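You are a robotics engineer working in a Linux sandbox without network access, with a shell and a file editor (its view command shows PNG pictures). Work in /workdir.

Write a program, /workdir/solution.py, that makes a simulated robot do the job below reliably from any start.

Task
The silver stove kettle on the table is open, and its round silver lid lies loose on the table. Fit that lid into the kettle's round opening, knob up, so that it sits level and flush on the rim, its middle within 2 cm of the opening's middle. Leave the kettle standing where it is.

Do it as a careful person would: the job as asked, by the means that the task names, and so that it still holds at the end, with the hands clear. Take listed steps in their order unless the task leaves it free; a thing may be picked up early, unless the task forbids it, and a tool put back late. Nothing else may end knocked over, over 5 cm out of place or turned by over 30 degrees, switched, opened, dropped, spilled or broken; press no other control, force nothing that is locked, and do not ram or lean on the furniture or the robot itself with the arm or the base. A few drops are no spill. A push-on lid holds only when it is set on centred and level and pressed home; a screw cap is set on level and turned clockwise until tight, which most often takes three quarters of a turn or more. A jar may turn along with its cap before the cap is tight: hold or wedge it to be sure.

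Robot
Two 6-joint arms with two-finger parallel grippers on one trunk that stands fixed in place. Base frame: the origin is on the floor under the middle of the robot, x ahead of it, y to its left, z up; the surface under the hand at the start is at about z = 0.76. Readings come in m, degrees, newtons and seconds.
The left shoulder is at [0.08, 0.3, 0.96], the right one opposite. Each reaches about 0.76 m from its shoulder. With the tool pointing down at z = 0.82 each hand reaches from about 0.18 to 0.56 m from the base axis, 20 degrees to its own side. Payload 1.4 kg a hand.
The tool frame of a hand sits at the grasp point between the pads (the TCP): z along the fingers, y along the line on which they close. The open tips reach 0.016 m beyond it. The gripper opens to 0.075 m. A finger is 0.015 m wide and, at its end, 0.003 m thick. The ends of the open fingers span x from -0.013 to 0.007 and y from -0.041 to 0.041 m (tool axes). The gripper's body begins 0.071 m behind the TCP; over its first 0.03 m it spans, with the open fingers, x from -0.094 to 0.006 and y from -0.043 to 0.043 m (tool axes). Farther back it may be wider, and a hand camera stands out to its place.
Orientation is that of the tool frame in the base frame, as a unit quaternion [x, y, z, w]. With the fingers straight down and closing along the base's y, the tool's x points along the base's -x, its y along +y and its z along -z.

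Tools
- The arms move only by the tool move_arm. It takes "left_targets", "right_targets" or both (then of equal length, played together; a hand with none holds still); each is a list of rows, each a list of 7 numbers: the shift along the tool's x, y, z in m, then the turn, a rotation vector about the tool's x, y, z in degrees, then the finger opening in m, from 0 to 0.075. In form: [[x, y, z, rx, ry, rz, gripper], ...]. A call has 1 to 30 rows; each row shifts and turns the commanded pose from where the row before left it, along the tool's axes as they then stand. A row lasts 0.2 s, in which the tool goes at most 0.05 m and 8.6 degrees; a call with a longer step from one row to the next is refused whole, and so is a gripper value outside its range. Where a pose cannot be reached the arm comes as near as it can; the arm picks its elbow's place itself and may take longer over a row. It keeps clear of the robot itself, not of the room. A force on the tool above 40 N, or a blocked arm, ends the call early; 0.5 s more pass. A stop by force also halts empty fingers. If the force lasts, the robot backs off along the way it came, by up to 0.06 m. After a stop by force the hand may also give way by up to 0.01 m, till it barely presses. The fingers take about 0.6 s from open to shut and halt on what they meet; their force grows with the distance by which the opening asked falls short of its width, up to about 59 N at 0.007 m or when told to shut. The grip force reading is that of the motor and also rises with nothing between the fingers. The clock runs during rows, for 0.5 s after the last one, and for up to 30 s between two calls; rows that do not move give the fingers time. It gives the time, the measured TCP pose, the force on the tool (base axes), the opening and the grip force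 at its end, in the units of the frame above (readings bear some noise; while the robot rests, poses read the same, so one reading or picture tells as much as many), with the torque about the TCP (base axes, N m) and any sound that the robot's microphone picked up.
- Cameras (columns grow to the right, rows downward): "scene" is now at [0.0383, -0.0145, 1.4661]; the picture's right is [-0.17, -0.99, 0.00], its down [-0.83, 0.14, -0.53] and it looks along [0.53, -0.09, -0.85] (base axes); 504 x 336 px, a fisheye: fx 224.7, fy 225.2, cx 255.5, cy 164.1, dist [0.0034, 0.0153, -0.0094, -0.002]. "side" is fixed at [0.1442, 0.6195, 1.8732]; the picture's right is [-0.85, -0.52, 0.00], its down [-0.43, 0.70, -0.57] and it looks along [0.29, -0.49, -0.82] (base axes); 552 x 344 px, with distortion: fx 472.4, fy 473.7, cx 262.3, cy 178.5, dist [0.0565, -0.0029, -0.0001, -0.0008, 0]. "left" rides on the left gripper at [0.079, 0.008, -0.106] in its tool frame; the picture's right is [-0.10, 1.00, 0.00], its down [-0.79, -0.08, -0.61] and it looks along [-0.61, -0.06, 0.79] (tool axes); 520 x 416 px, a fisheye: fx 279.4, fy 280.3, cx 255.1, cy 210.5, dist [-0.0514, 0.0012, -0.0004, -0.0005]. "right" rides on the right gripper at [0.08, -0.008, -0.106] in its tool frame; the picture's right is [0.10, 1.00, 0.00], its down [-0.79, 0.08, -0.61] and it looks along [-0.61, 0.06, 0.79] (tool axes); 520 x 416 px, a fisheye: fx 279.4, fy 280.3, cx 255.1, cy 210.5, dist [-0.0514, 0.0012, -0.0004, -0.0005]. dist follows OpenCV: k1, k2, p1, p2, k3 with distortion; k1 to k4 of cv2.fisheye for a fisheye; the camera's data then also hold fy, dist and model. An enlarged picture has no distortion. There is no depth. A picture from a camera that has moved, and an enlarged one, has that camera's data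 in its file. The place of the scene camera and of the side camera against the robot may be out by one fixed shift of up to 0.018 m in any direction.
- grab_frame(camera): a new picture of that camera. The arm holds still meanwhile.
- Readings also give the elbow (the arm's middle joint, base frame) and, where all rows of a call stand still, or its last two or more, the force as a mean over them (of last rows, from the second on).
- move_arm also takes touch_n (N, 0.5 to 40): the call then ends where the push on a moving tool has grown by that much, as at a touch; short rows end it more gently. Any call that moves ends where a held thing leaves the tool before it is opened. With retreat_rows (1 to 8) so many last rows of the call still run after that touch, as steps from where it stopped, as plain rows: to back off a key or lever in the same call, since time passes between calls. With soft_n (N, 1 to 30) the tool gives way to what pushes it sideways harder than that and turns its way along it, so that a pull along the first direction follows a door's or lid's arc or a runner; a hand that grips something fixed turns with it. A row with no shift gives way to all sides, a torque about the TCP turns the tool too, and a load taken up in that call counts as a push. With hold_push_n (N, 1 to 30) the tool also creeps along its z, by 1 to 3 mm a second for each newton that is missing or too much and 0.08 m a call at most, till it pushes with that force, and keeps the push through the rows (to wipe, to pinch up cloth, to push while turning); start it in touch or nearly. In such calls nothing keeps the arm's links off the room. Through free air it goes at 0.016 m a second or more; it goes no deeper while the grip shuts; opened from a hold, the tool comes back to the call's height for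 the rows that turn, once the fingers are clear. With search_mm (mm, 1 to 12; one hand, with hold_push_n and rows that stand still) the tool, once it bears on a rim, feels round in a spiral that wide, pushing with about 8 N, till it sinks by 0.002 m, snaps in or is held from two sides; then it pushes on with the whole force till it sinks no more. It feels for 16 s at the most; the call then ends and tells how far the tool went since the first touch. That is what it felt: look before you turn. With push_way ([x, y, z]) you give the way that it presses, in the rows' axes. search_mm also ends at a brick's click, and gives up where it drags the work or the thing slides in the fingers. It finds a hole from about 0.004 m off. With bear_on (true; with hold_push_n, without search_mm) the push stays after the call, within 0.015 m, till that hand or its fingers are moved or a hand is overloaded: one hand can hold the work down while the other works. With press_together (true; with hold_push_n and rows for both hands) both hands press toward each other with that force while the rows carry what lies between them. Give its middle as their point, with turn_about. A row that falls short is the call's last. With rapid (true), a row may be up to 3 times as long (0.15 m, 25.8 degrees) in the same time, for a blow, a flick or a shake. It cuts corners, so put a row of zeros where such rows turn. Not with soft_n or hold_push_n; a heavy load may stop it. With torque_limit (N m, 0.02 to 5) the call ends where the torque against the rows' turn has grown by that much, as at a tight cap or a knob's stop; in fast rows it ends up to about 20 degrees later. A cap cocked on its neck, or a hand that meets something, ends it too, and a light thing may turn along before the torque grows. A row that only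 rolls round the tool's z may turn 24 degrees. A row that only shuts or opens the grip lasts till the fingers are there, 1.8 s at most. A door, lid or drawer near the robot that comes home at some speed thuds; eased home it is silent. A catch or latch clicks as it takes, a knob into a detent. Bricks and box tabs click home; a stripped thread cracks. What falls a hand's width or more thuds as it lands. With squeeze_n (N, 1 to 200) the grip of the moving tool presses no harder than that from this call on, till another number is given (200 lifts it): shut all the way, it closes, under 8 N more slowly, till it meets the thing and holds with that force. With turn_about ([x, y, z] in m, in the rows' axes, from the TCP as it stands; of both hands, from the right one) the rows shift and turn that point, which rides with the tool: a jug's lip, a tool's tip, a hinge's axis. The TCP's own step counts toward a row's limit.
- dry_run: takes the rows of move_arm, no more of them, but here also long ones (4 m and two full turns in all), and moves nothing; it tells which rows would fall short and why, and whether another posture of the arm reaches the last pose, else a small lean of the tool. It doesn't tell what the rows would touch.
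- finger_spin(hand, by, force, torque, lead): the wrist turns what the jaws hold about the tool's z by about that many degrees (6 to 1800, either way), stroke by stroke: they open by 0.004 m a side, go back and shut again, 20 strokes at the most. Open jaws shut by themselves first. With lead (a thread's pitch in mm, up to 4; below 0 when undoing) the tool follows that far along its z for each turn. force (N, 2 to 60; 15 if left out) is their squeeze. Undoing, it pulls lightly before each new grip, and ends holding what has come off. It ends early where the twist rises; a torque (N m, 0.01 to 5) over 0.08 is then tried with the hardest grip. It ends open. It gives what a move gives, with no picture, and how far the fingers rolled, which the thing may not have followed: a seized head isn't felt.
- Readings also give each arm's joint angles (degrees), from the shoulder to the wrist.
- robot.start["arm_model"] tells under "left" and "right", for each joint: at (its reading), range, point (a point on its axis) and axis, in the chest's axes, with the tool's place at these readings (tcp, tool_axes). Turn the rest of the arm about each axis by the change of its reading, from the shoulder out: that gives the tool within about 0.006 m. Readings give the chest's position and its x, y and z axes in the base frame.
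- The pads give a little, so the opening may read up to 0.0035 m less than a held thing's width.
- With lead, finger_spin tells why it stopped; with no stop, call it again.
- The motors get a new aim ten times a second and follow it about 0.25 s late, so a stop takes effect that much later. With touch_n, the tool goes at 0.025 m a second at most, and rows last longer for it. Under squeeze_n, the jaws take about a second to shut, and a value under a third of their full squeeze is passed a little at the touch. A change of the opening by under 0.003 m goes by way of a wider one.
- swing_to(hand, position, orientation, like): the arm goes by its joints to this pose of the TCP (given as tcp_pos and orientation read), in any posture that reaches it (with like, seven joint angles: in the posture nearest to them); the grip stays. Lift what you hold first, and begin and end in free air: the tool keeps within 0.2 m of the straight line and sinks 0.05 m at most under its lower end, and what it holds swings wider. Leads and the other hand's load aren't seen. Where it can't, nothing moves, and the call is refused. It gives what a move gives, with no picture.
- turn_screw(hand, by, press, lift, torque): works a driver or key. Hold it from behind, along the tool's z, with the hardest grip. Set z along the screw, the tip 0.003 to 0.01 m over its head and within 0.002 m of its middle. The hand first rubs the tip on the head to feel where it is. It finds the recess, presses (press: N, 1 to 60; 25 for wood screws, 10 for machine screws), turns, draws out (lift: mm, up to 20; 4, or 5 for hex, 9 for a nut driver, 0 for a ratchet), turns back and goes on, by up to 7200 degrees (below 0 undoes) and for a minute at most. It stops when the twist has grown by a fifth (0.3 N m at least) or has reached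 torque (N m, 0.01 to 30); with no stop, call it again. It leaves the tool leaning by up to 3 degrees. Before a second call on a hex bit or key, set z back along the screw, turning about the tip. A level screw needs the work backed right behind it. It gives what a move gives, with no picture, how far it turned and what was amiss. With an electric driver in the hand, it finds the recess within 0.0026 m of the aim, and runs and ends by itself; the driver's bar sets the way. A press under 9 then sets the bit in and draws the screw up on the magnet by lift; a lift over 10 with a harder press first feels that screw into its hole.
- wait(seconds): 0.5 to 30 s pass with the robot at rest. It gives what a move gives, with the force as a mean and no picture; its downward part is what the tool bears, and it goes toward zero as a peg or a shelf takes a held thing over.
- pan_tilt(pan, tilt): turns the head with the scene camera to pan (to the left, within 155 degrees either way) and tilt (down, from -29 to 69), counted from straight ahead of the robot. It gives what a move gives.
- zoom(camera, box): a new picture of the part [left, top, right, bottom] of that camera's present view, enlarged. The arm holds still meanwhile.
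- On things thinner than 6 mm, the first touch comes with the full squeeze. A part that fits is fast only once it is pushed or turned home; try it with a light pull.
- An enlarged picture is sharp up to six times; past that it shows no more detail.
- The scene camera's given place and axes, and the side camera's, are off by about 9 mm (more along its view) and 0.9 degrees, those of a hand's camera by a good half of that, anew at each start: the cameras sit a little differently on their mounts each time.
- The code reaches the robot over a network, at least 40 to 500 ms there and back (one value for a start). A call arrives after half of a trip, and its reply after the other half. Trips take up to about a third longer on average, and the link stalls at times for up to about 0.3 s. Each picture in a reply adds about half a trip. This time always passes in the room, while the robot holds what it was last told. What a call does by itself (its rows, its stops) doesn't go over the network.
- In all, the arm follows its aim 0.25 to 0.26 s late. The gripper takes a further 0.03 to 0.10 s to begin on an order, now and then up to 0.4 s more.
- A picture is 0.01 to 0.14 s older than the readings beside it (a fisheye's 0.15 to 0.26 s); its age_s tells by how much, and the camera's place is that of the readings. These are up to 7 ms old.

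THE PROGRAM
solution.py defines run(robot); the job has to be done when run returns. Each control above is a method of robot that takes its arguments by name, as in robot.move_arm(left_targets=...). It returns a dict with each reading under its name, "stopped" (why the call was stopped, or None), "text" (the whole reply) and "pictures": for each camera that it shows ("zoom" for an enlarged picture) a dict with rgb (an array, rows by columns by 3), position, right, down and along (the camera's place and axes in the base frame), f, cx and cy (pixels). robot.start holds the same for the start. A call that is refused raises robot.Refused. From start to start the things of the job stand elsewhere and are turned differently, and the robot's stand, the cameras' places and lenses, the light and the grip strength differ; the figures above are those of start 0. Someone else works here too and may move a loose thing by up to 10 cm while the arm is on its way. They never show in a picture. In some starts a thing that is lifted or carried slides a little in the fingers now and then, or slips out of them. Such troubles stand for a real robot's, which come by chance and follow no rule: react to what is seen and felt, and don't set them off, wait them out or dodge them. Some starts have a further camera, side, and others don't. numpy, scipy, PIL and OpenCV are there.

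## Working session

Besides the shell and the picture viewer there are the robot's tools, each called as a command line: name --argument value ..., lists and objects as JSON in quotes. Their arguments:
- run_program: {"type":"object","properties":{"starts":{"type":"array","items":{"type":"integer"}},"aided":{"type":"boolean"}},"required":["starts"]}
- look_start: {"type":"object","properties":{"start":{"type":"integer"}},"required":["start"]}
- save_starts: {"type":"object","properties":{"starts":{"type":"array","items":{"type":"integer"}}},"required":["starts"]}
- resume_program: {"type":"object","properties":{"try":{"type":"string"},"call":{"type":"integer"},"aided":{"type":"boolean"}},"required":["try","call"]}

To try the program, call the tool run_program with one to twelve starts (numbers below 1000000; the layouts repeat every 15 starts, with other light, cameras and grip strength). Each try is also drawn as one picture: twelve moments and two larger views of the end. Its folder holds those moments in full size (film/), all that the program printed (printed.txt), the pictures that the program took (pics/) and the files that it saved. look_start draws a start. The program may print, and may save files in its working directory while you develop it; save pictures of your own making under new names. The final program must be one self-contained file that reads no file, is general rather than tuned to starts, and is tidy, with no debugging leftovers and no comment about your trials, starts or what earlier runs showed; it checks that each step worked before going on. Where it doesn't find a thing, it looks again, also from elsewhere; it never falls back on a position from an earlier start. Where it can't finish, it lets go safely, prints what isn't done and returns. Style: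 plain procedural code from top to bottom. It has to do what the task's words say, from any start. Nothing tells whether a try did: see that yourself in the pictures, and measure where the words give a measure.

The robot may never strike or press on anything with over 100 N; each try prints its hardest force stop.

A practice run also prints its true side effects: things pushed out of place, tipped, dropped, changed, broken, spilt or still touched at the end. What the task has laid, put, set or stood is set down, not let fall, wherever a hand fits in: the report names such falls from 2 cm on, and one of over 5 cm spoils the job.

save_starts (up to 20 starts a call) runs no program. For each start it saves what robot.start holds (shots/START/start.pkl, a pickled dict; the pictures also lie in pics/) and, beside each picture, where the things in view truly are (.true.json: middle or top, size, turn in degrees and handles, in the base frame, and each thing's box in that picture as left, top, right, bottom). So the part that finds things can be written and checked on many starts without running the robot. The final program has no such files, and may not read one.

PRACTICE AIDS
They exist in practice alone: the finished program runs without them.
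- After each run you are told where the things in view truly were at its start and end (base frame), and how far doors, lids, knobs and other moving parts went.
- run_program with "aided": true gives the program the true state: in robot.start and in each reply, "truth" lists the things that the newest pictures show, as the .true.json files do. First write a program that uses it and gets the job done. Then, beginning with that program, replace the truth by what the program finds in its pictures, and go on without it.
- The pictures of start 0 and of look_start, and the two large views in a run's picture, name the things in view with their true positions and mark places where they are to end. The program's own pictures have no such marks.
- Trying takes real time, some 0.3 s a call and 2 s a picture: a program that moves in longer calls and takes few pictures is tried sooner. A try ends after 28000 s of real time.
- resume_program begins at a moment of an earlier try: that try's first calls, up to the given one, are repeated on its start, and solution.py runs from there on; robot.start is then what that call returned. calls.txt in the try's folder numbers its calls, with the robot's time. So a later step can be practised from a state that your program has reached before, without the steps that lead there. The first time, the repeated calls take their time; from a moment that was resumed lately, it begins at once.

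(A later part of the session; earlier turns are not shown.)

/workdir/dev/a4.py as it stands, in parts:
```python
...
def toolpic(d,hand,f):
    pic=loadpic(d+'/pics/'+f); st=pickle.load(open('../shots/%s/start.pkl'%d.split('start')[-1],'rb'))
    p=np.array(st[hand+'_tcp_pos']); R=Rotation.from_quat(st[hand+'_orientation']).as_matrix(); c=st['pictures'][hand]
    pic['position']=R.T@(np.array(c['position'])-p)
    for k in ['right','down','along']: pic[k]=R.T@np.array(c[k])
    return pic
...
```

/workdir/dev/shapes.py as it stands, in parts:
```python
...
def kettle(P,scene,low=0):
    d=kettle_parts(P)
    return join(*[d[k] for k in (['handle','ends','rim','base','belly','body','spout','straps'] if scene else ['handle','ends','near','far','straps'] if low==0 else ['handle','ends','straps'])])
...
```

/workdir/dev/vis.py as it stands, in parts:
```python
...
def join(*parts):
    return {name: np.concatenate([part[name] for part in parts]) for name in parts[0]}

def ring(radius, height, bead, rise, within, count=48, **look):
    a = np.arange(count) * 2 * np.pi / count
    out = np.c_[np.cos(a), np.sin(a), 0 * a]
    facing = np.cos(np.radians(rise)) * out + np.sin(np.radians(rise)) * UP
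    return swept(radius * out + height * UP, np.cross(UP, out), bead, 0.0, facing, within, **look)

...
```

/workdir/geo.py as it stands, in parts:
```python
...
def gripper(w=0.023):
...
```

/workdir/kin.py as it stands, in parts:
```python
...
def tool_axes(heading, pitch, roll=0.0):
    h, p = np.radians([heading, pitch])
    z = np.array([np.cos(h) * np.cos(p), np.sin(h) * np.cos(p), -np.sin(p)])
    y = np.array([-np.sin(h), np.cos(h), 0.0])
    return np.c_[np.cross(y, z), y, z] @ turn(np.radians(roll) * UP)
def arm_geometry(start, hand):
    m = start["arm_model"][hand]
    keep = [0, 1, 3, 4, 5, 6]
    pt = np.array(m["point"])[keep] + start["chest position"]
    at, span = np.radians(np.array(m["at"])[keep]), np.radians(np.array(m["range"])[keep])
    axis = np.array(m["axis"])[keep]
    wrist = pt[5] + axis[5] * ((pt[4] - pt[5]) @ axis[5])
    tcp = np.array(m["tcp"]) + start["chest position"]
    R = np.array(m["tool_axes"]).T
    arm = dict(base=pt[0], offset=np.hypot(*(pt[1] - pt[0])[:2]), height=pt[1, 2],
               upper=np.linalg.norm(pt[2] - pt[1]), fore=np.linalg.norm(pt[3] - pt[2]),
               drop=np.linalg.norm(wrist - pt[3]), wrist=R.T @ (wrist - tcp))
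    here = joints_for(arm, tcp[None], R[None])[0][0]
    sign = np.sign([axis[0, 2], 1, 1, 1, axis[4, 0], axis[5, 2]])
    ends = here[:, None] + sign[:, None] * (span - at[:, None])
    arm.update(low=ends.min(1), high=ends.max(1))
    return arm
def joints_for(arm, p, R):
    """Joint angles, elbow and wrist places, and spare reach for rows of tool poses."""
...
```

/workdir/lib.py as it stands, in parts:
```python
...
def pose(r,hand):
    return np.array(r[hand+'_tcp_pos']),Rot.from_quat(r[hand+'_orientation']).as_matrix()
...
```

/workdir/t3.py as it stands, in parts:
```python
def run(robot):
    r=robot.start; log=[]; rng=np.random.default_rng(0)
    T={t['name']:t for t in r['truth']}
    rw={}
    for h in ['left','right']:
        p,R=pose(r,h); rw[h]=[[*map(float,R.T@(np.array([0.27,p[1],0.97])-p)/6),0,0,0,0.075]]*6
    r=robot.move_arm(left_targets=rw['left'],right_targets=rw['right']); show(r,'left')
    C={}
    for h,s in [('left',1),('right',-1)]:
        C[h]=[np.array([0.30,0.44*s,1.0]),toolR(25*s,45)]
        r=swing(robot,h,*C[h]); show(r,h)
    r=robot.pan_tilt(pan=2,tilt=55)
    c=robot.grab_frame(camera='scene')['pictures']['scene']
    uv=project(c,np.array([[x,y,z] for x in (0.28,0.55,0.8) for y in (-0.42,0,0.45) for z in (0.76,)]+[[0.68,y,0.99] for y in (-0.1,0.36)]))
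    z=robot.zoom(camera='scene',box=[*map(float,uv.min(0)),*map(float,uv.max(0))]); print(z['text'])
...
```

View /workdir/v/a.png

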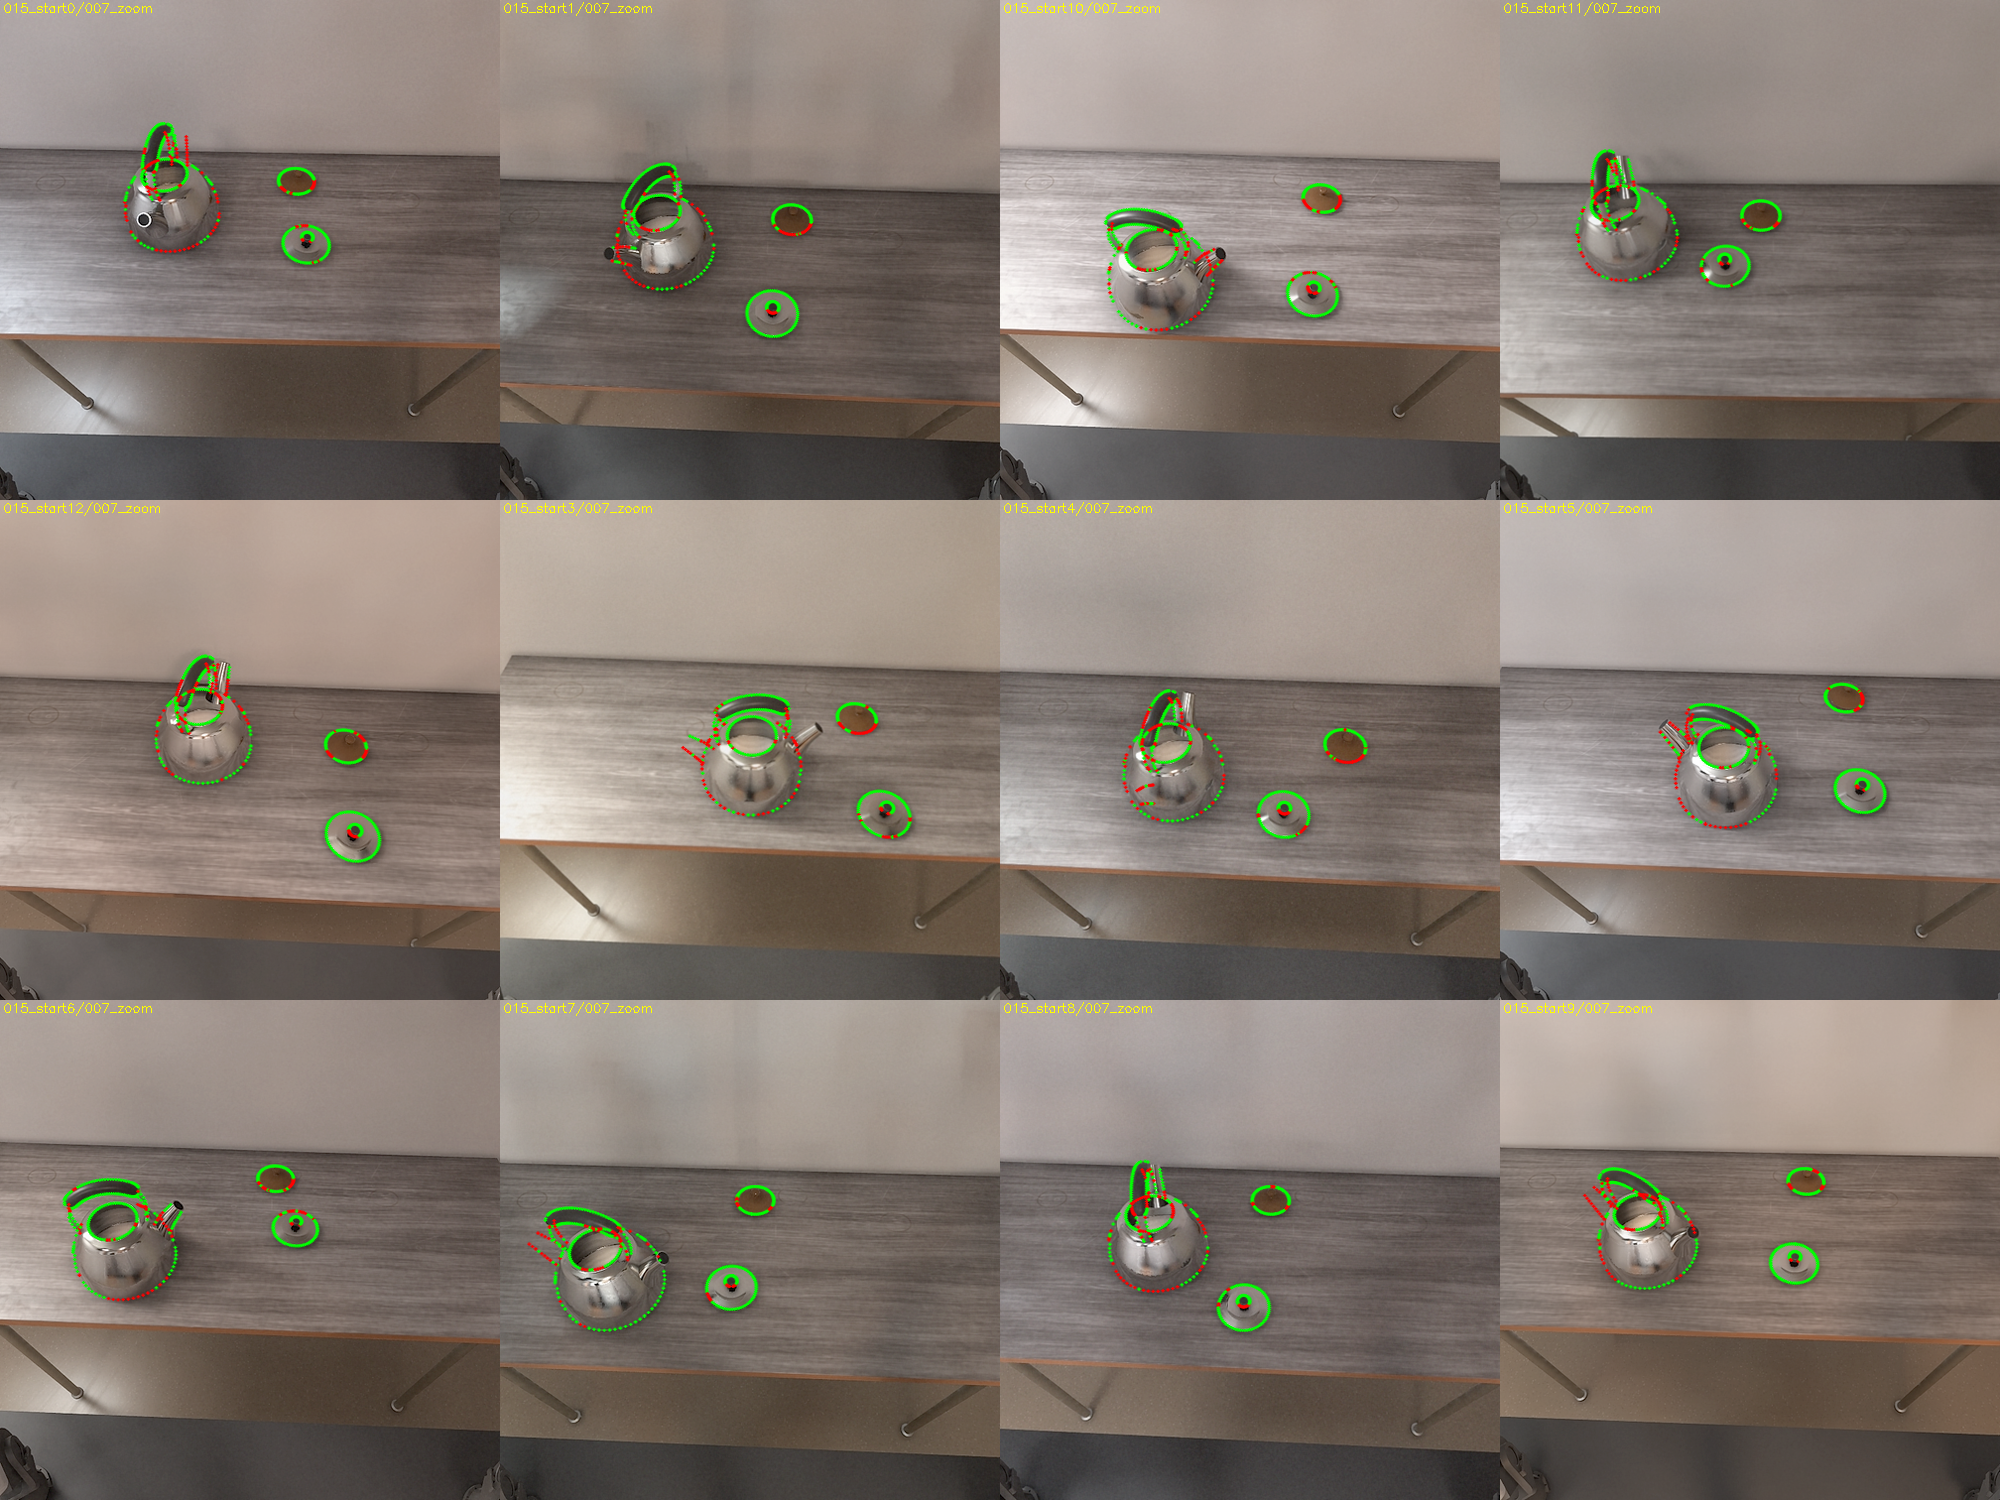

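```bash
cd /workdir/dev; cat > a7.py <<'E'
import sys; sys.path.insert(0,'..')
from kin import *; import pickle,glob
np.set_printoptions(linewidth=200,suppress=True)
wrap=lambda a:(a+np.pi)%(2*np.pi)-np.pi
for d in sorted(glob.glob('../runs/015_start*'))[:7]:
    am,log=pickle.load(open(d+'/log.pkl','rb')); st=pickle.load(open('../shots/%s/start.pkl'%d.split('start')[-1],'rb'))
    for h in ['left','right']:
        a=arm_geometry(st,h)
        qc=joints_for(a,np.array([l[0][h][0] for l in log]),np.array([l[0][h][1] for l in log]))[0]
        qm=joints_for(a,np.array([l[1][h+'_tcp_pos'] for l in log]),Rotation.from_quat([l[1][h+'_orientation'] for l in log]).as_matrix())[0]
        e=np.degrees(wrap(qm-qc))[1:]; dq=np.degrees(wrap(np.diff(qm,axis=0)))
        print(d[-7:],h[0],' | '.join('%5.2f %5.2f (%.2f)'%(np.median(e[dq[:,j]>0.3,j]),np.median(e[dq[:,j]<-0.3,j]),np.std(e[dq[:,j]<-0.3,j])) for j in range(6)))
    if d.endswith('start0'):
        print(np.round(np.degrees(a['low'])),np.round(np.degrees(a['high']))); print(np.round(np.degrees(qm[:2]),1)); print([l[1][h+'_joint angles'] for l in log[:2]]); print(np.round(np.c_[e,dq],2))
E
python3 a7.py 2>&1
```

```text
_start0 l  0.92  1.15 (1.04) | -2.98  3.64 (2.06) |  1.38 10.61 (5.78) | -13.29 -3.34 (8.63) |  7.24  7.96 (0.37) |  9.39  8.38 (3.54)
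_start0 r -0.20  0.52 (0.18) | -0.54  0.44 (0.32) | -0.46  0.37 (0.45) | -0.30  0.84 (0.37) | -0.38  0.40 (0.27) | -0.26  0.22 (0.14)
[-148.  -88.  -12. -254.  -88. -118.] [173. 118. 161. -78.  88. 118.]
[[ -39.3  -21.1   83.2 -110.3   34.9   27.1]
 [ -40.2  -24.3   85.9 -110.    35.6   27.7]]
[[-39.3, -21.2, 0.0, 97.1, 55.9, 55.1, -27.0], [-40.1, -24.4, 0.0, 99.8, 56.2, 54.4, -27.7]]
[[  0.51   0.38  -0.05  -1.08  -0.44  -0.59  -0.9   -3.12   2.67   0.35   0.72   0.66]
 [  0.61  -0.24  -0.65  -0.36  -0.53  -0.61  -3.52   0.57   0.44   0.39   2.55   3.11]
 [  0.04   0.31   0.37  -0.43   0.21   0.06   2.04  -0.44  -2.65   3.19  -1.15  -1.6 ]
 [ -0.57  -0.01  -0.16   1.01   0.7    0.42  38.97  23.9   -9.56 -25.   -35.59 -28.35]
 [ -0.54   0.87  -0.99   1.06   0.84   0.44   0.5   -0.41   0.88  -0.37  -0.27  -0.22]
 [  0.15  -0.08  -0.09  -0.08   0.06  -0.1   -1.5    0.85  -3.96   1.95   1.09   0.61]
 [  0.2    1.2   -0.96   0.68  -0.13  -0.26  -1.02  -2.     4.1   -0.9    0.72   0.41]
 [ -0.2    0.42  -0.23  -0.     0.5    0.11  29.1  -13.68  13.42   0.36 -40.34 -22.97]
 [ -0.51   0.45   0.37  -0.25   0.84   0.39   1.68  -0.5   -3.06   4.82  -1.33  -1.12]
 [ -0.13  -0.65   0.49  -0.09   0.29   0.04   1.39   0.48  -5.52   4.68  -1.38  -1.07]
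 [ -0.26  -0.54   0.29   0.09   0.52   0.17   0.06   1.35  -4.06   2.88   0.06  -0.02]
 [  0.53  -0.4    0.44  -0.4   -0.37   0.22 -27.64  24.23 -19.3    0.16   3.82  -1.87]
 [  0.12  -0.69   0.84  -0.63   0.06   0.22   1.42   5.11  -9.84   5.48  -0.98  -1.46]
 [  0.54  -1.07   1.44  -0.8   -0.39  -0.22  -0.66   3.58  -5.79   1.72   0.38   0.44]
 [  0.16  -0.61  -0.27   0.14  -0.1    0.15   0.12   0.77   0.68  -1.53  -0.1   -0.04]]
_start1 l  0.81  1.09 (0.93) | -2.94  3.67 (1.96) |  0.07 11.81 (6.51) | -14.22 -2.69 (8.82) |  8.23  8.21 (0.33) |  9.14  8.70 (3.70)
_start1 r -0.11  0.28 (0.23) | -0.39  0.66 (0.22) | -0.31  0.58 (0.29) | -0.44  0.27 (0.09) | -0.49  0.21 (0.13) | -0.39  0.32 (0.21)
start10 l  1.26  1.09 (0.96) | -3.90  3.72 (2.07) |  0.04 11.67 (6.37) | -13.65 -2.33 (9.11) |  8.25  8.39 (0.55) |  6.23  8.85 (3.51)
start10 r -0.36  0.11 (0.10) | -0.67  0.66 (0.36) | -0.20  0.61 (0.47) | -0.40  0.76 (0.41) | -0.13  0.53 (0.27) | -0.17  0.23 (0.08)
start11 l  1.34  1.35 (0.97) | -0.42  3.83 (2.01) |  0.13 10.49 (6.24) | -13.45 -2.92 (8.73) |  7.72  8.37 (0.43) |  9.39  8.40 (3.61)
start11 r -0.21  0.37 (0.15) | -0.42  0.38 (0.21) | -0.30  0.38 (0.26) | -0.57  0.47 (0.10) | -0.37  0.25 (0.13) | -0.53  0.26 (0.21)
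start12 l  1.23  1.25 (0.96) | -0.33  4.09 (2.01) | -0.19 10.37 (6.50) | -13.42 -2.62 (9.23) |  8.25  8.50 (0.50) |  9.27  8.68 (3.45)
start12 r -0.32  0.22 (0.10) | -0.23  0.38 (0.25) | -0.67  0.07 (0.42) | -0.18  1.14 (0.20) | -0.26  0.52 (0.19) | -0.37  0.20 (0.17)
_start3 l  0.82  1.06 (0.92) | -4.49  3.73 (1.90) |  0.03 10.15 (6.72) | -14.00 -1.94 (9.24) |  7.82  8.10 (0.56) |  9.31  8.79 (3.63)
_start3 r -0.32  0.13 (0.13) | -0.42  0.32 (0.23) | -0.50  0.58 (0.27) | -0.34  0.43 (0.05) | -0.26  0.40 (0.12) | -0.27  0.39 (0.15)
_start4 l  1.19  1.30 (0.81) | -3.71  5.83 (1.73) |  1.02 10.18 (6.37) | -13.71 -2.38 (8.94) |  8.66  8.51 (0.46) |  9.45  8.85 (3.68)
_start4 r -0.23  0.16 (0.09) | -0.29 -0.03 (0.46) | -0.39  0.33 (0.44) | -0.36  0.87 (0.47) | -0.29  0.43 (0.18) | -0.14  0.47 (0.15)
```

```bash
cd /workdir/dev; cat > a8.py <<'E'
import sys; sys.path.insert(0,'..')
from kin import *; from geo import gripper
from scipy.spatial import cKDTree
a=np.linspace(-0.78,0.78,60); arc=np.c_[0.0775*np.sin(a),0*a,0.2134-0.0775*(1-np.cos(a))]
Ht=cKDTree(np.vstack([arc+[0,s*0.0022,0] for s in (-1,1)]))
z=np.linspace(0.11,0.19,40); x=np.interp(z,[0.11,.118,.133,.151,.167,.181,0.19],[0.06,.0613,.065,.0668,.0648,.0593,0.054])
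St=cKDTree(np.vstack([np.c_[s*x,0*x+y,z] for s in(-1,1) for y in np.linspace(-.0068,.0068,5)]))
pz=np.linspace(0,0.1255,130); pr=np.interp(pz,[0,0.035,0.05,0.075,0.105,0.112,0.12,0.1255],[.0995,.0995,.097,.086,.068,.063,.048,.047])
Bt=cKDTree(np.c_[pr,pz])
b=np.arange(60)*2*np.pi/60; ring=lambda r,z:np.c_[r*np.cos(b),r*np.sin(b),0*b+z]
Lid=np.vstack([ring(.049,.0085),ring(.0432,0),ring(.01,.037)])-[0,0,.033]
def clear(P): return min(Ht.query(P)[0].min()-0.0105,St.query(P)[0].min()-0.001)
for th in (5,10,15,20):
  print('theta',th)
  for dev in (0,10,20,30,40):
    R=tool_axes(90+dev,th); f=tool_axes(90+dev,0)[:,2]; o=[]
    for (fw,z),w in [((-0.05,.18),.023),((-0.021,.18),.023),((-0.013,.166),.023),((-0.005,.158),.023),((0,.152),.023),((0,.152),.036),((0,.158),.036)]:
        k=fw*f+[0,0,z]; G=(gripper(w)-[0,0,0.006])@R.T+k
        L=Lid@(R@tool_axes(90+dev,36).T).T+k
        o.append('%3.0f/%3.0f/%3.0f'%(1000*clear(G),1000*Bt.query(np.c_[np.hypot(G[:,0],G[:,1]),G[:,2]])[0].min(),1000*clear(L)))
    print('  dev',dev,'  '.join(o))
E
python3 a8.py
```

```text
theta 5
  dev 0  35/ 47/ 14   14/ 49/ 14   17/ 36/ 16   16/ 26/ 15   16/ 19/ 14   14/ 19/ 14   10/ 21/ 15
  dev 10  31/ 47/ 12   10/ 49/ 12   13/ 36/ 16   11/ 26/ 15   11/ 19/ 13    8/ 19/ 13    5/ 21/ 14
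  dev 20  26/ 47/ 10    7/ 49/ 10    8/ 36/ 16    7/ 26/ 14    6/ 19/ 12    2/ 19/ 12   -1/ 21/ 13
  dev 30  20/ 47/  4    2/ 49/  9    3/ 36/ 16    1/ 26/ 14   -0/ 19/ 11   -4/ 19/ 11   -6/ 21/ 12
  dev 40  13/ 47/ -0   -3/ 49/  9   -3/ 36/ 16   -6/ 26/ 14   -7/ 19/ 11   -9/ 19/ 11   -9/ 21/ 11
theta 10
  dev 0  35/ 46/ 17   12/ 50/ 16   14/ 38/ 16   13/ 31/ 15   12/ 26/ 14   10/ 25/ 14    7/ 31/ 15
  dev 10  31/ 46/ 14    9/ 50/ 14   11/ 38/ 15    8/ 31/ 15    7/ 26/ 13    5/ 25/ 13    2/ 31/ 14
  dev 20  26/ 46/ 10    5/ 50/ 13    6/ 38/ 15    3/ 31/ 15    2/ 26/ 12   -1/ 25/ 12   -4/ 31/ 13
  dev 30  20/ 46/  4    1/ 50/ 12    1/ 38/ 15   -2/ 31/ 15   -4/ 26/ 11   -7/ 25/ 11   -9/ 31/ 12
  dev 40  13/ 46/  1   -4/ 50/ 12   -6/ 38/ 14   -9/ 31/ 15   -9/ 26/ 11   -9/ 25/ 11   -9/ 31/ 12
theta 15
  dev 0  36/ 45/ 19   11/ 51/ 16   12/ 39/ 16    9/ 33/ 15    8/ 28/ 13    6/ 27/ 13    4/ 33/ 15
  dev 10  31/ 45/ 17    8/ 51/ 14    8/ 39/ 15    5/ 33/ 15    3/ 28/ 13    1/ 27/ 13   -2/ 33/ 14
  dev 20  26/ 45/ 11    4/ 51/ 13    3/ 39/ 14   -0/ 33/ 15   -2/ 28/ 12   -5/ 27/ 12   -6/ 33/ 13
  dev 30  20/ 45/  4   -1/ 51/ 11   -2/ 39/ 14   -6/ 33/ 15   -8/ 28/ 12   -9/ 27/ 12   -9/ 33/ 12
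  dev 40  12/ 45/  0   -6/ 51/ 10   -8/ 39/ 13   -9/ 33/ 15   -9/ 28/ 11  -10/ 27/ 11  -10/ 33/ 12
theta 20
  dev 0  35/ 45/ 22   10/ 51/ 16    9/ 40/ 16    5/ 35/ 15    4/ 31/ 13    2/ 29/ 13   -0/ 34/ 15
  dev 10  31/ 45/ 18    6/ 51/ 14    5/ 40/ 15    1/ 35/ 15   -1/ 31/ 13   -3/ 29/ 13   -5/ 34/ 14
  dev 20  26/ 45/ 11    2/ 51/ 12    0/ 40/ 14   -4/ 35/ 15   -6/ 31/ 12   -8/ 29/ 12   -9/ 34/ 14
  dev 30  19/ 45/  4   -3/ 51/ 10   -5/ 40/ 13   -9/ 35/ 15   -9/ 31/ 12  -10/ 29/ 12   -8/ 34/ 13
  dev 40  12/ 45/  0   -7/ 51/  9  -10/ 40/ 12  -10/ 35/ 15   -9/ 31/ 12   -9/ 29/ 12   -9/ 34/ 12
```

```bash
mkdir -p /workdir/src; cd /workdir/src; cat > p0_head.py <<'E'
"""Fit the loose silver lid into the stove kettle's opening.

The kettle's handle arches over the opening, so the lid is held by its knob and brought in from the
side, tilted. Its low edge is set on the rim, and a light grip lets it hinge down until it lies flush.
Things are found by matching outlines of their shapes to the edges in the pictures.
"""
from types import SimpleNamespace

import cv2
import numpy as np
from scipy.spatial.transform import Rotation

ACROSS, UP = np.array([0.0, 1.0, 0.0]), np.array([0.0, 0.0, 1.0])
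TABLE = 0.76
RIM_RADIUS, RIM_HEIGHT = 0.044, 0.1255
FLANGE_RADIUS, FLANGE_HEIGHT = 0.0435, 0.007
KNOB_HEIGHT = 0.033
SEATED_KNOB = RIM_HEIGHT - FLANGE_HEIGHT + KNOB_HEIGHT
HOVER_KNOB = 0.179
GRASP = np.array([-0.001, 0.0, 0.005])  # the knob's place between the pads, in tool axes
PICK_PITCH = 38.0
WIDE, OPEN, LOOSE, SHUT = 0.075, 0.055, 0.035, 0.0
FIRM_SQUEEZE, LIGHT_SQUEEZE = 25, 4
SAG = np.radians([0.0, 1.2, 1.5, 1.8, 0.0, 0.0])  # true joint angles less their readings
FRICTION = np.radians([0.27, 0.42, 0.4, 0.42, 0.33, 0.3])  # how far a moving joint trails its aim


class Setback(Exception):
    """A step did not work out."""


# ---------------------------------------------------------------- geometry

def unit(v):
    return v / (np.linalg.norm(v, axis=-1, keepdims=True) + 1e-12)


def turn(v):
    return Rotation.from_rotvec(v).as_matrix()


def turn_vector(R):
    return Rotation.from_matrix(R).as_rotvec()


def angle_between(a, b):
    return np.degrees(np.arccos(np.clip(unit(a) @ unit(b), -1, 1)))


def ahead(heading):
    return np.array([np.cos(np.radians(heading)), np.sin(np.radians(heading)), 0.0])


def tool_axes(heading, pitch):
    """Fingers pointing `pitch` degrees below the level, closing sideways, with the camera underneath."""
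    z = np.cos(np.radians(pitch)) * ahead(heading) - np.sin(np.radians(pitch)) * UP
    y = ahead(heading + 90)
    return np.c_[np.cross(y, z), y, z]


def compose(a, b):
    return a[0] + a[1] @ b[0], a[1] @ b[1]


def inverse(a):
    return -a[1].T @ a[0], a[1].T


def placed(pose, points):
    return pose[0] + points @ pose[1].T


def knob_of(lid):
    return placed(lid, KNOB_HEIGHT * UP)


def circle(radius, height, count=24):
    a = np.arange(count) * 2 * np.pi / count
    return np.c_[radius * np.cos(a), radius * np.sin(a), height + 0 * a]


def corners(*spans):
    return np.stack(np.meshgrid(*spans), -1).reshape(-1, 3)


E
cat > p3_arm.py <<'E'
# ---------------------------------------------------------------- the arms

def joints_for(arm, p, R):
    """The six joint angles for a tool pose, with the elbow up; out of reach, the elbow comes out straight."""
    wrist = p + R @ arm.wrist - arm.base
    yaw = np.arctan2(wrist[1], wrist[0])
    M = turn(-yaw * UP) @ R @ np.diag([-1.0, 1.0, -1.0])
    pitch, side = np.arctan2(M[0, 2], M[2, 2]), np.arcsin(np.clip(-M[1, 2], -1, 1))
    out = np.hypot(*wrist[:2]) + arm.drop * np.sin(pitch) - arm.shoulder[0]
    up = wrist[2] + arm.drop * np.cos(pitch) - arm.shoulder[1]
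    a, b, d = arm.upper, arm.fore, np.hypot(out, up)
    lean = np.arctan2(out, up) - np.arccos(np.clip((a * a + d * d - b * b) / (2 * a * d), -1, 1))
    bend = np.arccos(np.clip((d * d - a * a - b * b) / (2 * a * b), -1, 1))
    return np.array([yaw, lean, bend, pitch - lean - bend, side, np.arctan2(M[1, 0], M[1, 1])])


def chain(arm, q):
    """Tool place and axes, elbow and forearm end for rows of joint angles."""
    out = np.c_[np.cos(q[:, 0]), np.sin(q[:, 0]), 0 * q[:, 0]]
    slant = np.cumsum(q[:, 1:4], 1)
    links = np.sin(slant)[..., None] * out[:, None] + np.cos(slant)[..., None] * UP
    elbow = arm.base + arm.shoulder[0] * out + arm.shoulder[1] * UP + arm.upper * links[:, 0]
    end = elbow + arm.fore * links[:, 1]
    R = Rotation.from_euler("ZYX", np.c_[q[:, 0], slant[:, 2], q[:, 4]]).as_matrix()
    R = R @ turn(q[:, 5:] * UP) @ np.diag([-1.0, 1.0, -1.0])
    return end - arm.drop * links[:, 2] - R @ arm.wrist, R, elbow, end


def pose_for(arm, q):
    p, R = chain(arm, q[None])[:2]
    return p[0], R[0]


def true_joints(arm):
    return arm.q + arm.offset


def tool_pose(arm):
    return pose_for(arm, true_joints(arm))


def read_pose(reply, side):
    return np.array(reply[side + "_tcp_pos"]), Rotation.from_quat(reply[side + "_orientation"]).as_matrix()


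def new_arm(start, side):
    model, lens = start["arm_model"][side], start["pictures"][side]
    six = [0, 1, 3, 4, 5, 6]
    point, axis = np.array(model["point"])[six] + start["chest position"], np.array(model["axis"])[six]
    tool = np.array(model["tcp"]) + start["chest position"], np.array(model["tool_axes"]).T
    wrist = point[5] + axis[5] * ((point[4] - point[5]) @ axis[5])
    arm = SimpleNamespace(
        side=side, base=point[0], shoulder=(np.hypot(*(point[1] - point[0])[:2]), point[1, 2] - point[0, 2]),
        upper=np.linalg.norm(point[2] - point[1]), fore=np.linalg.norm(point[3] - point[2]),
        drop=np.linalg.norm(wrist - point[3]), wrist=placed(inverse(tool), wrist),
        lens=lens, mount=compose(inverse(read_pose(start, side)), camera_pose(lens)),
        offset=SAG.copy(), lead=np.array([-FRICTION, FRICTION]), width=start[side + "_width"], grip=WIDE, lid=None)
    sense = np.sign([axis[0, 2], 1, 1, 1, axis[4, 0], axis[5, 2]])[:, None]
    travel = np.radians(np.array(model["range"])[six] - np.array(model["at"])[six, None])
    arm.low, arm.high = np.sort(joints_for(arm, *tool)[:, None] + sense * travel).T
    arm.low[2] = np.radians(12)
    arm.q = arm.aim = joints_for(arm, *read_pose(start, side))
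    return arm


def slack(arm, q):
    """Degrees left to the nearest joint limit, over rows of true joint angles."""
    q = np.asarray(q) - arm.offset
    return np.degrees(np.minimum(q - arm.low, arm.high - q).min())


def knob_at(arm, place, heading, pitch):
    """The joint angles that bring the held knob, or else the spot meant for it, to a place."""
    R = tool_axes(heading, pitch)
    return joints_for(arm, place - R @ (GRASP if arm.lid is None else knob_of(arm.lid)), R)


def rows_along(arm, aims, pace):
    """Rows for move_arm that lead from the present aim through further aims, at most `pace` metres each."""
    path = [arm.aim]
    for aim in aims:
        p, R = chain(arm, np.linspace(path[-1], aim, 9))[:2]
        far = np.linalg.norm(np.diff(p, axis=0), axis=1).max() / pace
        turned = np.linalg.norm(turn_vector(np.swapaxes(R[:-1], 1, 2) @ R[1:]), axis=1).max() / min(0.12, 5 * pace)
        path.extend(np.linspace(path[-1], aim, 2 + int(8 * max(far, turned)))[1:])
    p, R = chain(arm, np.array(path))[:2]
    shifts = (np.diff(p, axis=0)[:, None] @ R[:-1])[:, 0]
    turns = np.degrees(turn_vector(np.swapaxes(R[:-1], 1, 2) @ R[1:]))
    return np.c_[shifts, turns, np.full(len(shifts), arm.grip)].tolist(), path[1:]


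def send(robot, arm, rows, **options):
    reply = robot.move_arm(**{arm.side + "_targets": rows}, **options)
    arm.q, arm.width = joints_for(arm, *read_pose(reply, arm.side)), reply[arm.side + "_width"]
    if reply["stopped"] or "out of reach" in reply["text"]:
        arm.aim = arm.q
        raise Setback(f"the {arm.side} arm stopped short ({reply['stopped'] or 'out of reach'})")


def drive(robot, arm, waypoints, pace=0.025, touching=False):
    """Go through true joint angles, aiming ahead of each joint by what its friction holds it back."""
    aims, last, lead = [], arm.q, arm.aim - arm.q
    for q in waypoints:
        q = np.clip(q - arm.offset, arm.low, arm.high)
        sense = np.sign(q - last) * (np.abs(q - last) > np.radians(0.08))
        lead = np.where(sense == 0, lead, np.where(sense > 0, arm.lead[1], arm.lead[0]))
        aims += [last + lead, q + lead]
        last = q
    rows, path = rows_along(arm, aims + aims[-1:], pace)
    for i in range(0, len(rows), 30):
        arm.aim = path[:i + 30][-1]
        send(robot, arm, rows[i:i + 30])
    if not touching:
        trail = np.clip(arm.aim - arm.q, -np.radians(2), np.radians(2))
        arm.lead += [np.where(sense == s, 0.7 * (trail - arm.lead[k]), 0) for k, s in enumerate((-1, 1))]


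def settle(robot, arm, q, within=0.0015, pace=0.01):
    """Go to true joint angles and correct until the readings put the tool there."""
    if slack(arm, q) < 0:
        raise Setback(f"the {arm.side} arm cannot reach")
    for _ in range(5):
        drive(robot, arm, [q], pace)
        if np.linalg.norm(tool_pose(arm)[0] - pose_for(arm, q)[0]) < within:
            break


def set_grip(robot, arm, opening, squeeze=FIRM_SQUEEZE):
    arm.grip = opening
    send(robot, arm, [[0.0] * 6 + [opening]] * 5, squeeze_n=squeeze)


E
cat > p4_plan.py <<'E'
# ---------------------------------------------------------------- planning

# Balls that enclose things, as x, y, z and radius in their own axes.
HAND_BALLS = np.array([[0, y, 0.005, 0.012] for y in (-0.03, 0.03)]
                      + [[-0.015, y, -0.025, 0.022] for y in (-0.032, 0.032)]
                      + [[x, y, -0.072, 0.027] for x in (-0.013, -0.075) for y in (-0.035, 0.035)]
                      + [[-0.044, 0, z, 0.045] for z in (-0.11, -0.15, -0.19)]
                      + [[0.035, 0, -0.128, 0.015], [0.086, 0, -0.115, 0.019]])
LID_BALLS = np.c_[circle(0.036, 0.006, 8), np.full(8, 0.014)]
KETTLE_BALLS = np.array([[0, 0, 0.025, 0.102], [0, 0, 0.065, 0.078], [-0.095, 0, 0.09, 0.022], [-0.118, 0, 0.122, 0.016]]
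                        + [[0.066 * np.sin(a), 0, 0.148 + 0.066 * np.cos(a), 0.013] for a in np.linspace(-1.7, 1.7, 11)])
TRUNK_BALLS = np.array([[0.08, y, z, 0.06] for y in (-0.3, 0.3) for z in (0.92, 0.99)]
                       + [[0, 0, z, 0.06] for z in np.arange(0.95, 1.5, 0.08)])
DECK_FRONT, DECK_TOP = 0.16, 0.89


def placed_balls(pose, balls):
    return np.c_[placed(pose, balls[:, :3]), balls[:, 3]]


def arm_balls(arm, q):
    """Centres (for each row of joint angles) and radii of the balls round hand, load and forearm."""
    p, R, elbow, end = chain(arm, q)
    hand = HAND_BALLS if arm.lid is None else np.vstack([HAND_BALLS, placed_balls(arm.lid, LID_BALLS)])
    forearm = end[:, None] + np.linspace(0, 0.6, 4)[:, None] * (elbow - end)[:, None]
    return (np.concatenate([p[:, None] + hand[:, :3] @ np.swapaxes(R, 1, 2), forearm], 1),
            np.r_[hand[:, 3], np.full(4, 0.045)])


def surroundings(scene, arm, kettle=True, lid=True):
    """The balls that an arm has to keep clear of, and how far ahead a wall may stand."""
    other = scene.arms["left" if arm.side == "right" else "right"]
    centres, radii = arm_balls(other, true_joints(other)[None])
    balls = [TRUNK_BALLS, np.c_[centres[0], radii]] + [[[*place, 0.047]] for place in scene.others]
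    if kettle:
        balls.append(placed_balls(scene.kettle, KETTLE_BALLS))
    if lid and scene.lid is not None and arm.lid is None:
        balls.append([[*scene.lid[0], 0.05]])
    return np.vstack(balls), scene.wall


def clearance(arm, q, around, table=True):
    """The least gap between the arm and what is around it, for each row of true joint angles."""
    balls, wall = around
    centres, radii = arm_balls(arm, np.atleast_2d(q))
    x, z = centres[..., 0], centres[..., 2]
    gap = (np.linalg.norm(centres[:, :, None] - balls[:, :3], axis=-1) - balls[:, 3]).min(2)
    gap = np.minimum.reduce([gap, wall - x, np.maximum(x - DECK_FRONT, z - DECK_TOP)] + [z - TABLE] * table)
    return (gap - radii).min(1)


def is_free(arm, a, b, around, margin):
    """Whether the way between two postures keeps the margin, or at least the gap that its ends have."""
    gaps = clearance(arm, np.linspace(a, b, 4 + int(np.abs(b - a).max() / 0.05)), around)
    share = np.linspace(0, 1, len(gaps)) * np.abs(b - a).max()
    needed = np.minimum(margin, np.minimum(gaps[0] + 0.05 * share, gaps[-1] + 0.05 * share[::-1]) - 0.003)
    return bool((gaps >= needed).all())


def route(arm, start, goal, around, margin=0.04):
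    """Waypoints to a goal: straight if that is free, else short and low by one or two postures between."""
    if is_free(arm, start, goal, around, margin):
        return [goal]
    rng = np.random.default_rng(0)
    vias = [joints_for(arm, rng.uniform([0.25, -0.5, TABLE + 0.1], [0.65, 0.6, TABLE + 0.42]),
                       tool_axes(rng.uniform(-100, 100), rng.uniform(5, 45))) for _ in range(1500)]
    vias += [a + rng.uniform() * (goal - a) * rng.uniform(0, 1, 6) + rng.normal(0, 0.15, 6) for a in [start] * 1000]
    vias = np.array([q for q in vias if slack(arm, q) > 5])
    vias = vias[clearance(arm, vias, around) > margin]
    p, R = chain(arm, np.vstack([vias, start, goal]))[:2]
    marks = np.c_[p, 0.1 * R.reshape(-1, 9)]
    toll = 0.5 * p[:-2, 2] + np.maximum(0.4 - p[:-2, 0], 0) + 0.3 * np.abs(R[:-2, 2, 1])
    costs = [np.linalg.norm(marks[:-2] - end, axis=1) + toll for end in marks[-2:]]
    near = np.argsort(costs[0] + costs[1])[:500]
    first, last = ([i for i in near if is_free(arm, end, vias[i], around, margin)] for end in (start, goal))
    pairs = [(costs[0][i] + np.linalg.norm(marks[i] - marks[j]) + costs[1][j], i, j) for i in first for j in last]
    for _, i, j in sorted(pairs)[:5000]:
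        if is_free(arm, vias[i], vias[j], around, margin):
            return [vias[i], goal] if i == j else [vias[i], vias[j], goal]
    raise Setback(f"no free way for the {arm.side} arm")


def travel(robot, scene, arm, goal):
    drive(robot, arm, route(arm, true_joints(arm), goal, surroundings(scene, arm)))


def rest_joints(arm):
    outward = np.sign(arm.base[1])
    return joints_for(arm, np.array([0.31, 0.44 * outward, TABLE + 0.23]), tool_axes(25 * outward, 48))


def pick_postures(arm, lid, heading):
    """Postures for taking the lid from the table: a first look, just short of the knob, and at the knob."""
    return [knob_at(arm, knob_of(lid) - back * ahead(heading) + up * UP, heading, PICK_PITCH)
            for back, up in ((0.04, 0.075), (0.02, 0.022), (0, 0))]


def plan_pick(scene, arm, lid, like=None):
    """The best heading for taking the lid, with its rating; a rating below zero means that there is none."""
    around, options = surroundings(scene, arm, lid=False), []
    for heading in range(-100, 101, 5):
        q = np.array(pick_postures(arm, lid, heading))
        room = min(slack(arm, q) - 3, 300 * (clearance(arm, q, around, table=False).min() - 0.012), 15)
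        options.append((room, room - 0.03 * (np.degrees(abs(q[2, 4])) if like is None else abs(heading - like)), heading))
    room, _, heading = max(options, key=lambda option: option[1])
    return room, heading


def entry_postures(arm, kettle, entry):
    """Postures for bringing the lid in: a first look, before the handle, under it, and at the seat."""
    return [knob_at(arm, kettle[0] - back * ahead(entry.heading) + up * UP, entry.heading, entry.pitch)
            for back, up in ((entry.back, 0.24), (0.075, HOVER_KNOB), (0.02, HOVER_KNOB), (0, SEATED_KNOB))]


def plan_entry(scene, arm, near=None):
    """The best way in under the handle, with its rating; a rating below zero means that there is none."""
    square = np.degrees(np.arctan2(scene.kettle[1][1, 1], scene.kettle[1][0, 1]))
    around, best = surroundings(scene, arm, kettle=False, lid=False), None
    for heading in (square, square + 180):
        if near is not None and ahead(heading) @ ahead(near.heading) < 0:
            continue
        for skew in range(-24, 25, 3):
            for pitch in (4, 7, 11):
                for back in (0.13, 0.11):
                    entry = SimpleNamespace(heading=heading + skew, pitch=pitch, back=back)
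                    q = np.array(entry_postures(arm, scene.kettle, entry))
                    headroom = 16 - 0.5 * abs(skew) - 0.8 * (pitch - 5)
                    entry.room = min(slack(arm, q) - 2, 300 * clearance(arm, q, around).min(), 1.5 * headroom, 15)
                    entry.merit = entry.room - 0.1 * abs(skew) - 0.4 * abs(pitch - 7) + 30 * back
                    if best is None or entry.merit > best.merit:
                        best = entry
    return best


E
cat > ../dev/b1.py <<'E'
import pickle,json,glob,time,sys
exec(open('../src/p0_head.py').read()+'''
def camera_pose(pic):
    return np.array(pic["position"], float), np.array([pic["right"], pic["down"], pic["along"]], float).T
'''+open('../src/p3_arm.py').read()+open('../src/p4_plan.py').read())
np.set_printoptions(linewidth=200,suppress=True,precision=3)
def layout(s):
    st=pickle.load(open('../shots/%d/start.pkl'%s,'rb')); T={}
    for f in glob.glob('../shots/%d/pics/*.true.json'%s):
        for t in json.load(open(f))['things']: T[t['name']]=t
    arms={h:new_arm(st,h) for h in('left','right')}
    for a in arms.values(): a.q=a.aim=rest_joints(a)-a.offset
    K=T['stove kettle']; L=T['stove kettle lid']
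    sc=SimpleNamespace(arms=arms,kettle=(np.r_[K['handles'][0][:2],TABLE],turn(np.radians(K['yaw'])*UP)),lid=(np.r_[L['handles'][0][:2],TABLE],np.eye(3)),others=[np.r_[T['teapot lid']['centre'][:2],TABLE]] if 'teapot lid' in T else [])
    sc.wall=max([sc.kettle[0][0]+0.11]+[o[0]+0.05 for o in sc.others]); return sc,K['yaw']
if __name__=='__main__':
  for s in range(15):
    sc,yaw=layout(s); print(s,sc.kettle[0][:2],yaw,sc.lid[0][:2])
    for h,a in sc.arms.items():
        if s==0: print(a.wrist,a.shoulder,a.base,np.degrees(a.low),np.degrees(a.high),slack(a,rest_joints(a)))
        t=time.time(); room,hd=plan_pick(sc,a,sc.lid); e=plan_entry(sc,a); o='   %s pick %.0f h%d | entry room %.0f h%.0f skew %.0f p%d b%.2f'%(h[0],room,hd,e.room,e.heading,(e.heading-yaw)%180-90,e.pitch,e.back)
        if min(room,e.room)>0:
            try:
                q=pick_postures(a,sc.lid,hd); r1=route(a,rest_joints(a),q[0],surroundings(sc,a))
                a.lid=compose(inverse(pose_for(a,q[2])),sc.lid)
                r2=route(a,q[0],entry_postures(a,sc.kettle,e)[0],surroundings(sc,a)); a.lid=None
                o+=' routes %s %s'%([pose_for(a,x)[0].round(2).tolist() for x in r1[:-1]],[pose_for(a,x)[0].round(2).tolist() for x in r2[:-1]])
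            except Setback as x: o+=' FAIL '+str(x); a.lid=None
        print(o,'%.1fs'%(time.time()-t))
E
cd ../dev; python3 b1.py
```

```text
0 [0.636 0.185] -9.0 [ 0.558 -0.102]
[-0.044 -0.    -0.166] (np.float64(0.020000249998437525), np.float64(0.04090000000000005)) [0.06  0.3   0.919] [-173.006  -87.974   12.    -254.226  -88.    -117.994] [147.994 118.026 161.204 -78.226  88.    118.006] 47.24540831205433
   l pick 15 h-40 | entry room -16 h285 skew 24 p11 b0.11 0.1s
[-0.044 -0.    -0.166] (np.float64(0.020000249998437525), np.float64(0.04090000000000005)) [ 0.06  -0.3    0.919] [-148.001  -87.986   12.    -254.244  -88.004 -117.993] [172.999 118.014 161.229 -78.244  87.996 118.007] 47.29540700156392
   r pick 15 h20 | entry room 9 h60 skew -21 p4 b0.13 routes [] [] 0.1s
1 [0.544 0.194] -32.0 [ 0.399 -0.033]
   l pick 15 h-45 | entry room 7 h46 skew -12 p11 b0.11 routes [[0.37, 0.2, 0.93], [0.37, 0.06, 0.88]] [[0.42, 0.03, 0.89]] 2.8s
   r pick 15 h40 | entry room 15 h58 skew 0 p7 b0.13 routes [] [] 0.1s
2 [0.59  0.076] -82.0 [ 0.423 -0.201]
   l pick 15 h-55 | entry room 15 h8 skew 0 p7 b0.13 routes [[0.39, -0.09, 0.87]] [] 1.3s
   r pick 15 h40 | entry room 15 h8 skew 0 p7 b0.13 routes [] [] 0.1s
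3 [ 0.513 -0.004] 99.0 [ 0.426 -0.263]
   l pick 15 h-55 | entry room 15 h6 skew -3 p7 b0.13 routes [[0.37, -0.01, 0.91], [0.43, -0.21, 0.88]] [] 1.0s
   r pick 15 h35 | entry room 15 h9 skew 0 p7 b0.13 routes [] [[0.4, -0.28, 0.88], [0.4, -0.17, 0.9]] 1.3s
4 [0.495 0.168] 167.0 [ 0.42  -0.054]
   l pick 15 h-45 | entry room -20 h-79 skew 24 p11 b0.11 0.1s
   r pick 15 h35 | entry room 15 h77 skew -0 p7 b0.13 routes [] [] 0.1s
5 [0.477 0.073] -110.0 [ 0.464 -0.192]
   l pick 15 h-50 | entry room 14 h-11 skew 9 p7 b0.11 routes [[0.37, 0.2, 0.93], [0.35, -0.06, 0.94]] [[0.43, -0.14, 0.88], [0.35, 0.02, 1.04]] 2.2s
   r pick 15 h15 | entry room 12 h-2 skew 18 p4 b0.13 routes [] [[0.43, -0.18, 0.91], [0.39, -0.02, 1.06]] 1.1s
6 [0.498 0.278] 108.0 [ 0.589 -0.074]
   l pick 15 h-35 | entry room 15 h27 skew 9 p7 b0.13 routes [[0.39, 0.16, 0.92], [0.48, 0.05, 0.85]] [] 1.2s
   r pick 15 h25 | entry room 15 h24 skew 6 p7 b0.13 routes [] [[0.51, -0.03, 0.85], [0.45, 0.04, 0.89]] 1.1s
7 [0.463 0.296] 81.0 [0.462 0.064]
   l pick 15 h45 | entry room 6 h330 skew -21 p7 b0.13 routes [[0.37, 0.16, 0.97], [0.43, 0.08, 0.9]] [[0.37, 0.06, 0.91], [0.31, 0.26, 1.02]] 3.8s
   r pick 15 h50 | entry room 3 h375 skew 24 p4 b0.13 routes [] [[0.43, 0.01, 0.88], [0.39, 0.13, 1.02]] 1.4s
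8 [0.543 0.209] -173.0 [0.415 0.027]
   l pick 15 h-40 | entry room 6 h-68 skew 15 p11 b0.11 routes [[0.4, 0.29, 0.9], [0.36, 0.23, 0.87]] [[0.33, 0.2, 0.96], [0.45, 0.38, 0.94]] 3.2s
   r pick 15 h45 | entry room 15 h88 skew -9 p7 b0.13 routes [] [] 0.1s
9 [0.534 0.234] 65.0 [ 0.503 -0.072]
   l pick 15 h-40 | entry room 15 h329 skew -6 p7 b0.13 routes [[0.41, 0.11, 0.96]] [[0.44, -0.03, 0.88], [0.34, 0.13, 0.98]] 2.1s
   r pick 15 h25 | entry room -16 h344 skew 9 p7 b0.13 0.1s
10 [0.455 0.193] 86.0 [ 0.442 -0.105]
   l pick 15 h-45 | entry room 9 h377 skew 21 p4 b0.13 routes [[0.32, 0.1, 0.95], [0.39, -0.09, 0.87]] [[0.41, -0.1, 0.86]] 2.6s
   r pick 15 h25 | entry room 11 h368 skew 12 p7 b0.11 routes [] [[0.41, -0.1, 0.89], [0.34, 0.08, 1.01]] 1.1s
11 [0.571 0.282] -175.0 [0.506 0.077]
   l pick 15 h-25 | entry room 3 h-61 skew 24 p7 b0.11 routes [[0.39, 0.15, 0.85]] [[0.39, 0.19, 0.89], [0.38, 0.39, 0.96]] 2.6s
   r pick 15 h40 | entry room -16 h95 skew 0 p7 b0.13 0.1s
12 [0.565 0.116] 161.0 [ 0.365 -0.18 ]
   l pick 15 h-60 | entry room -33 h-85 skew 24 p11 b0.11 0.1s
   r pick 15 h65 | entry room 15 h71 skew 0 p7 b0.13 routes [] [] 0.1s
13 [0.501 0.277] 175.0 [ 0.513 -0.02 ]
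   l pick 15 h-35 | entry room -28 h61 skew -24 p11 b0.11 0.1s
   r pick 15 h30 | entry room 15 h82 skew -3 p7 b0.13 routes [] [] 0.1s
14 [0.588 0.19 ] 175.0 [ 0.444 -0.003]
   l pick 15 h-40 | entry room 3 h-71 skew 24 p7 b0.11 routes [[0.41, 0.29, 0.89]] [[0.38, 0.23, 0.98], [0.5, 0.34, 0.99]] 3.0s
   r pick 15 h40 | entry room 15 h76 skew -9 p7 b0.13 routes [] [] 0.1s
```

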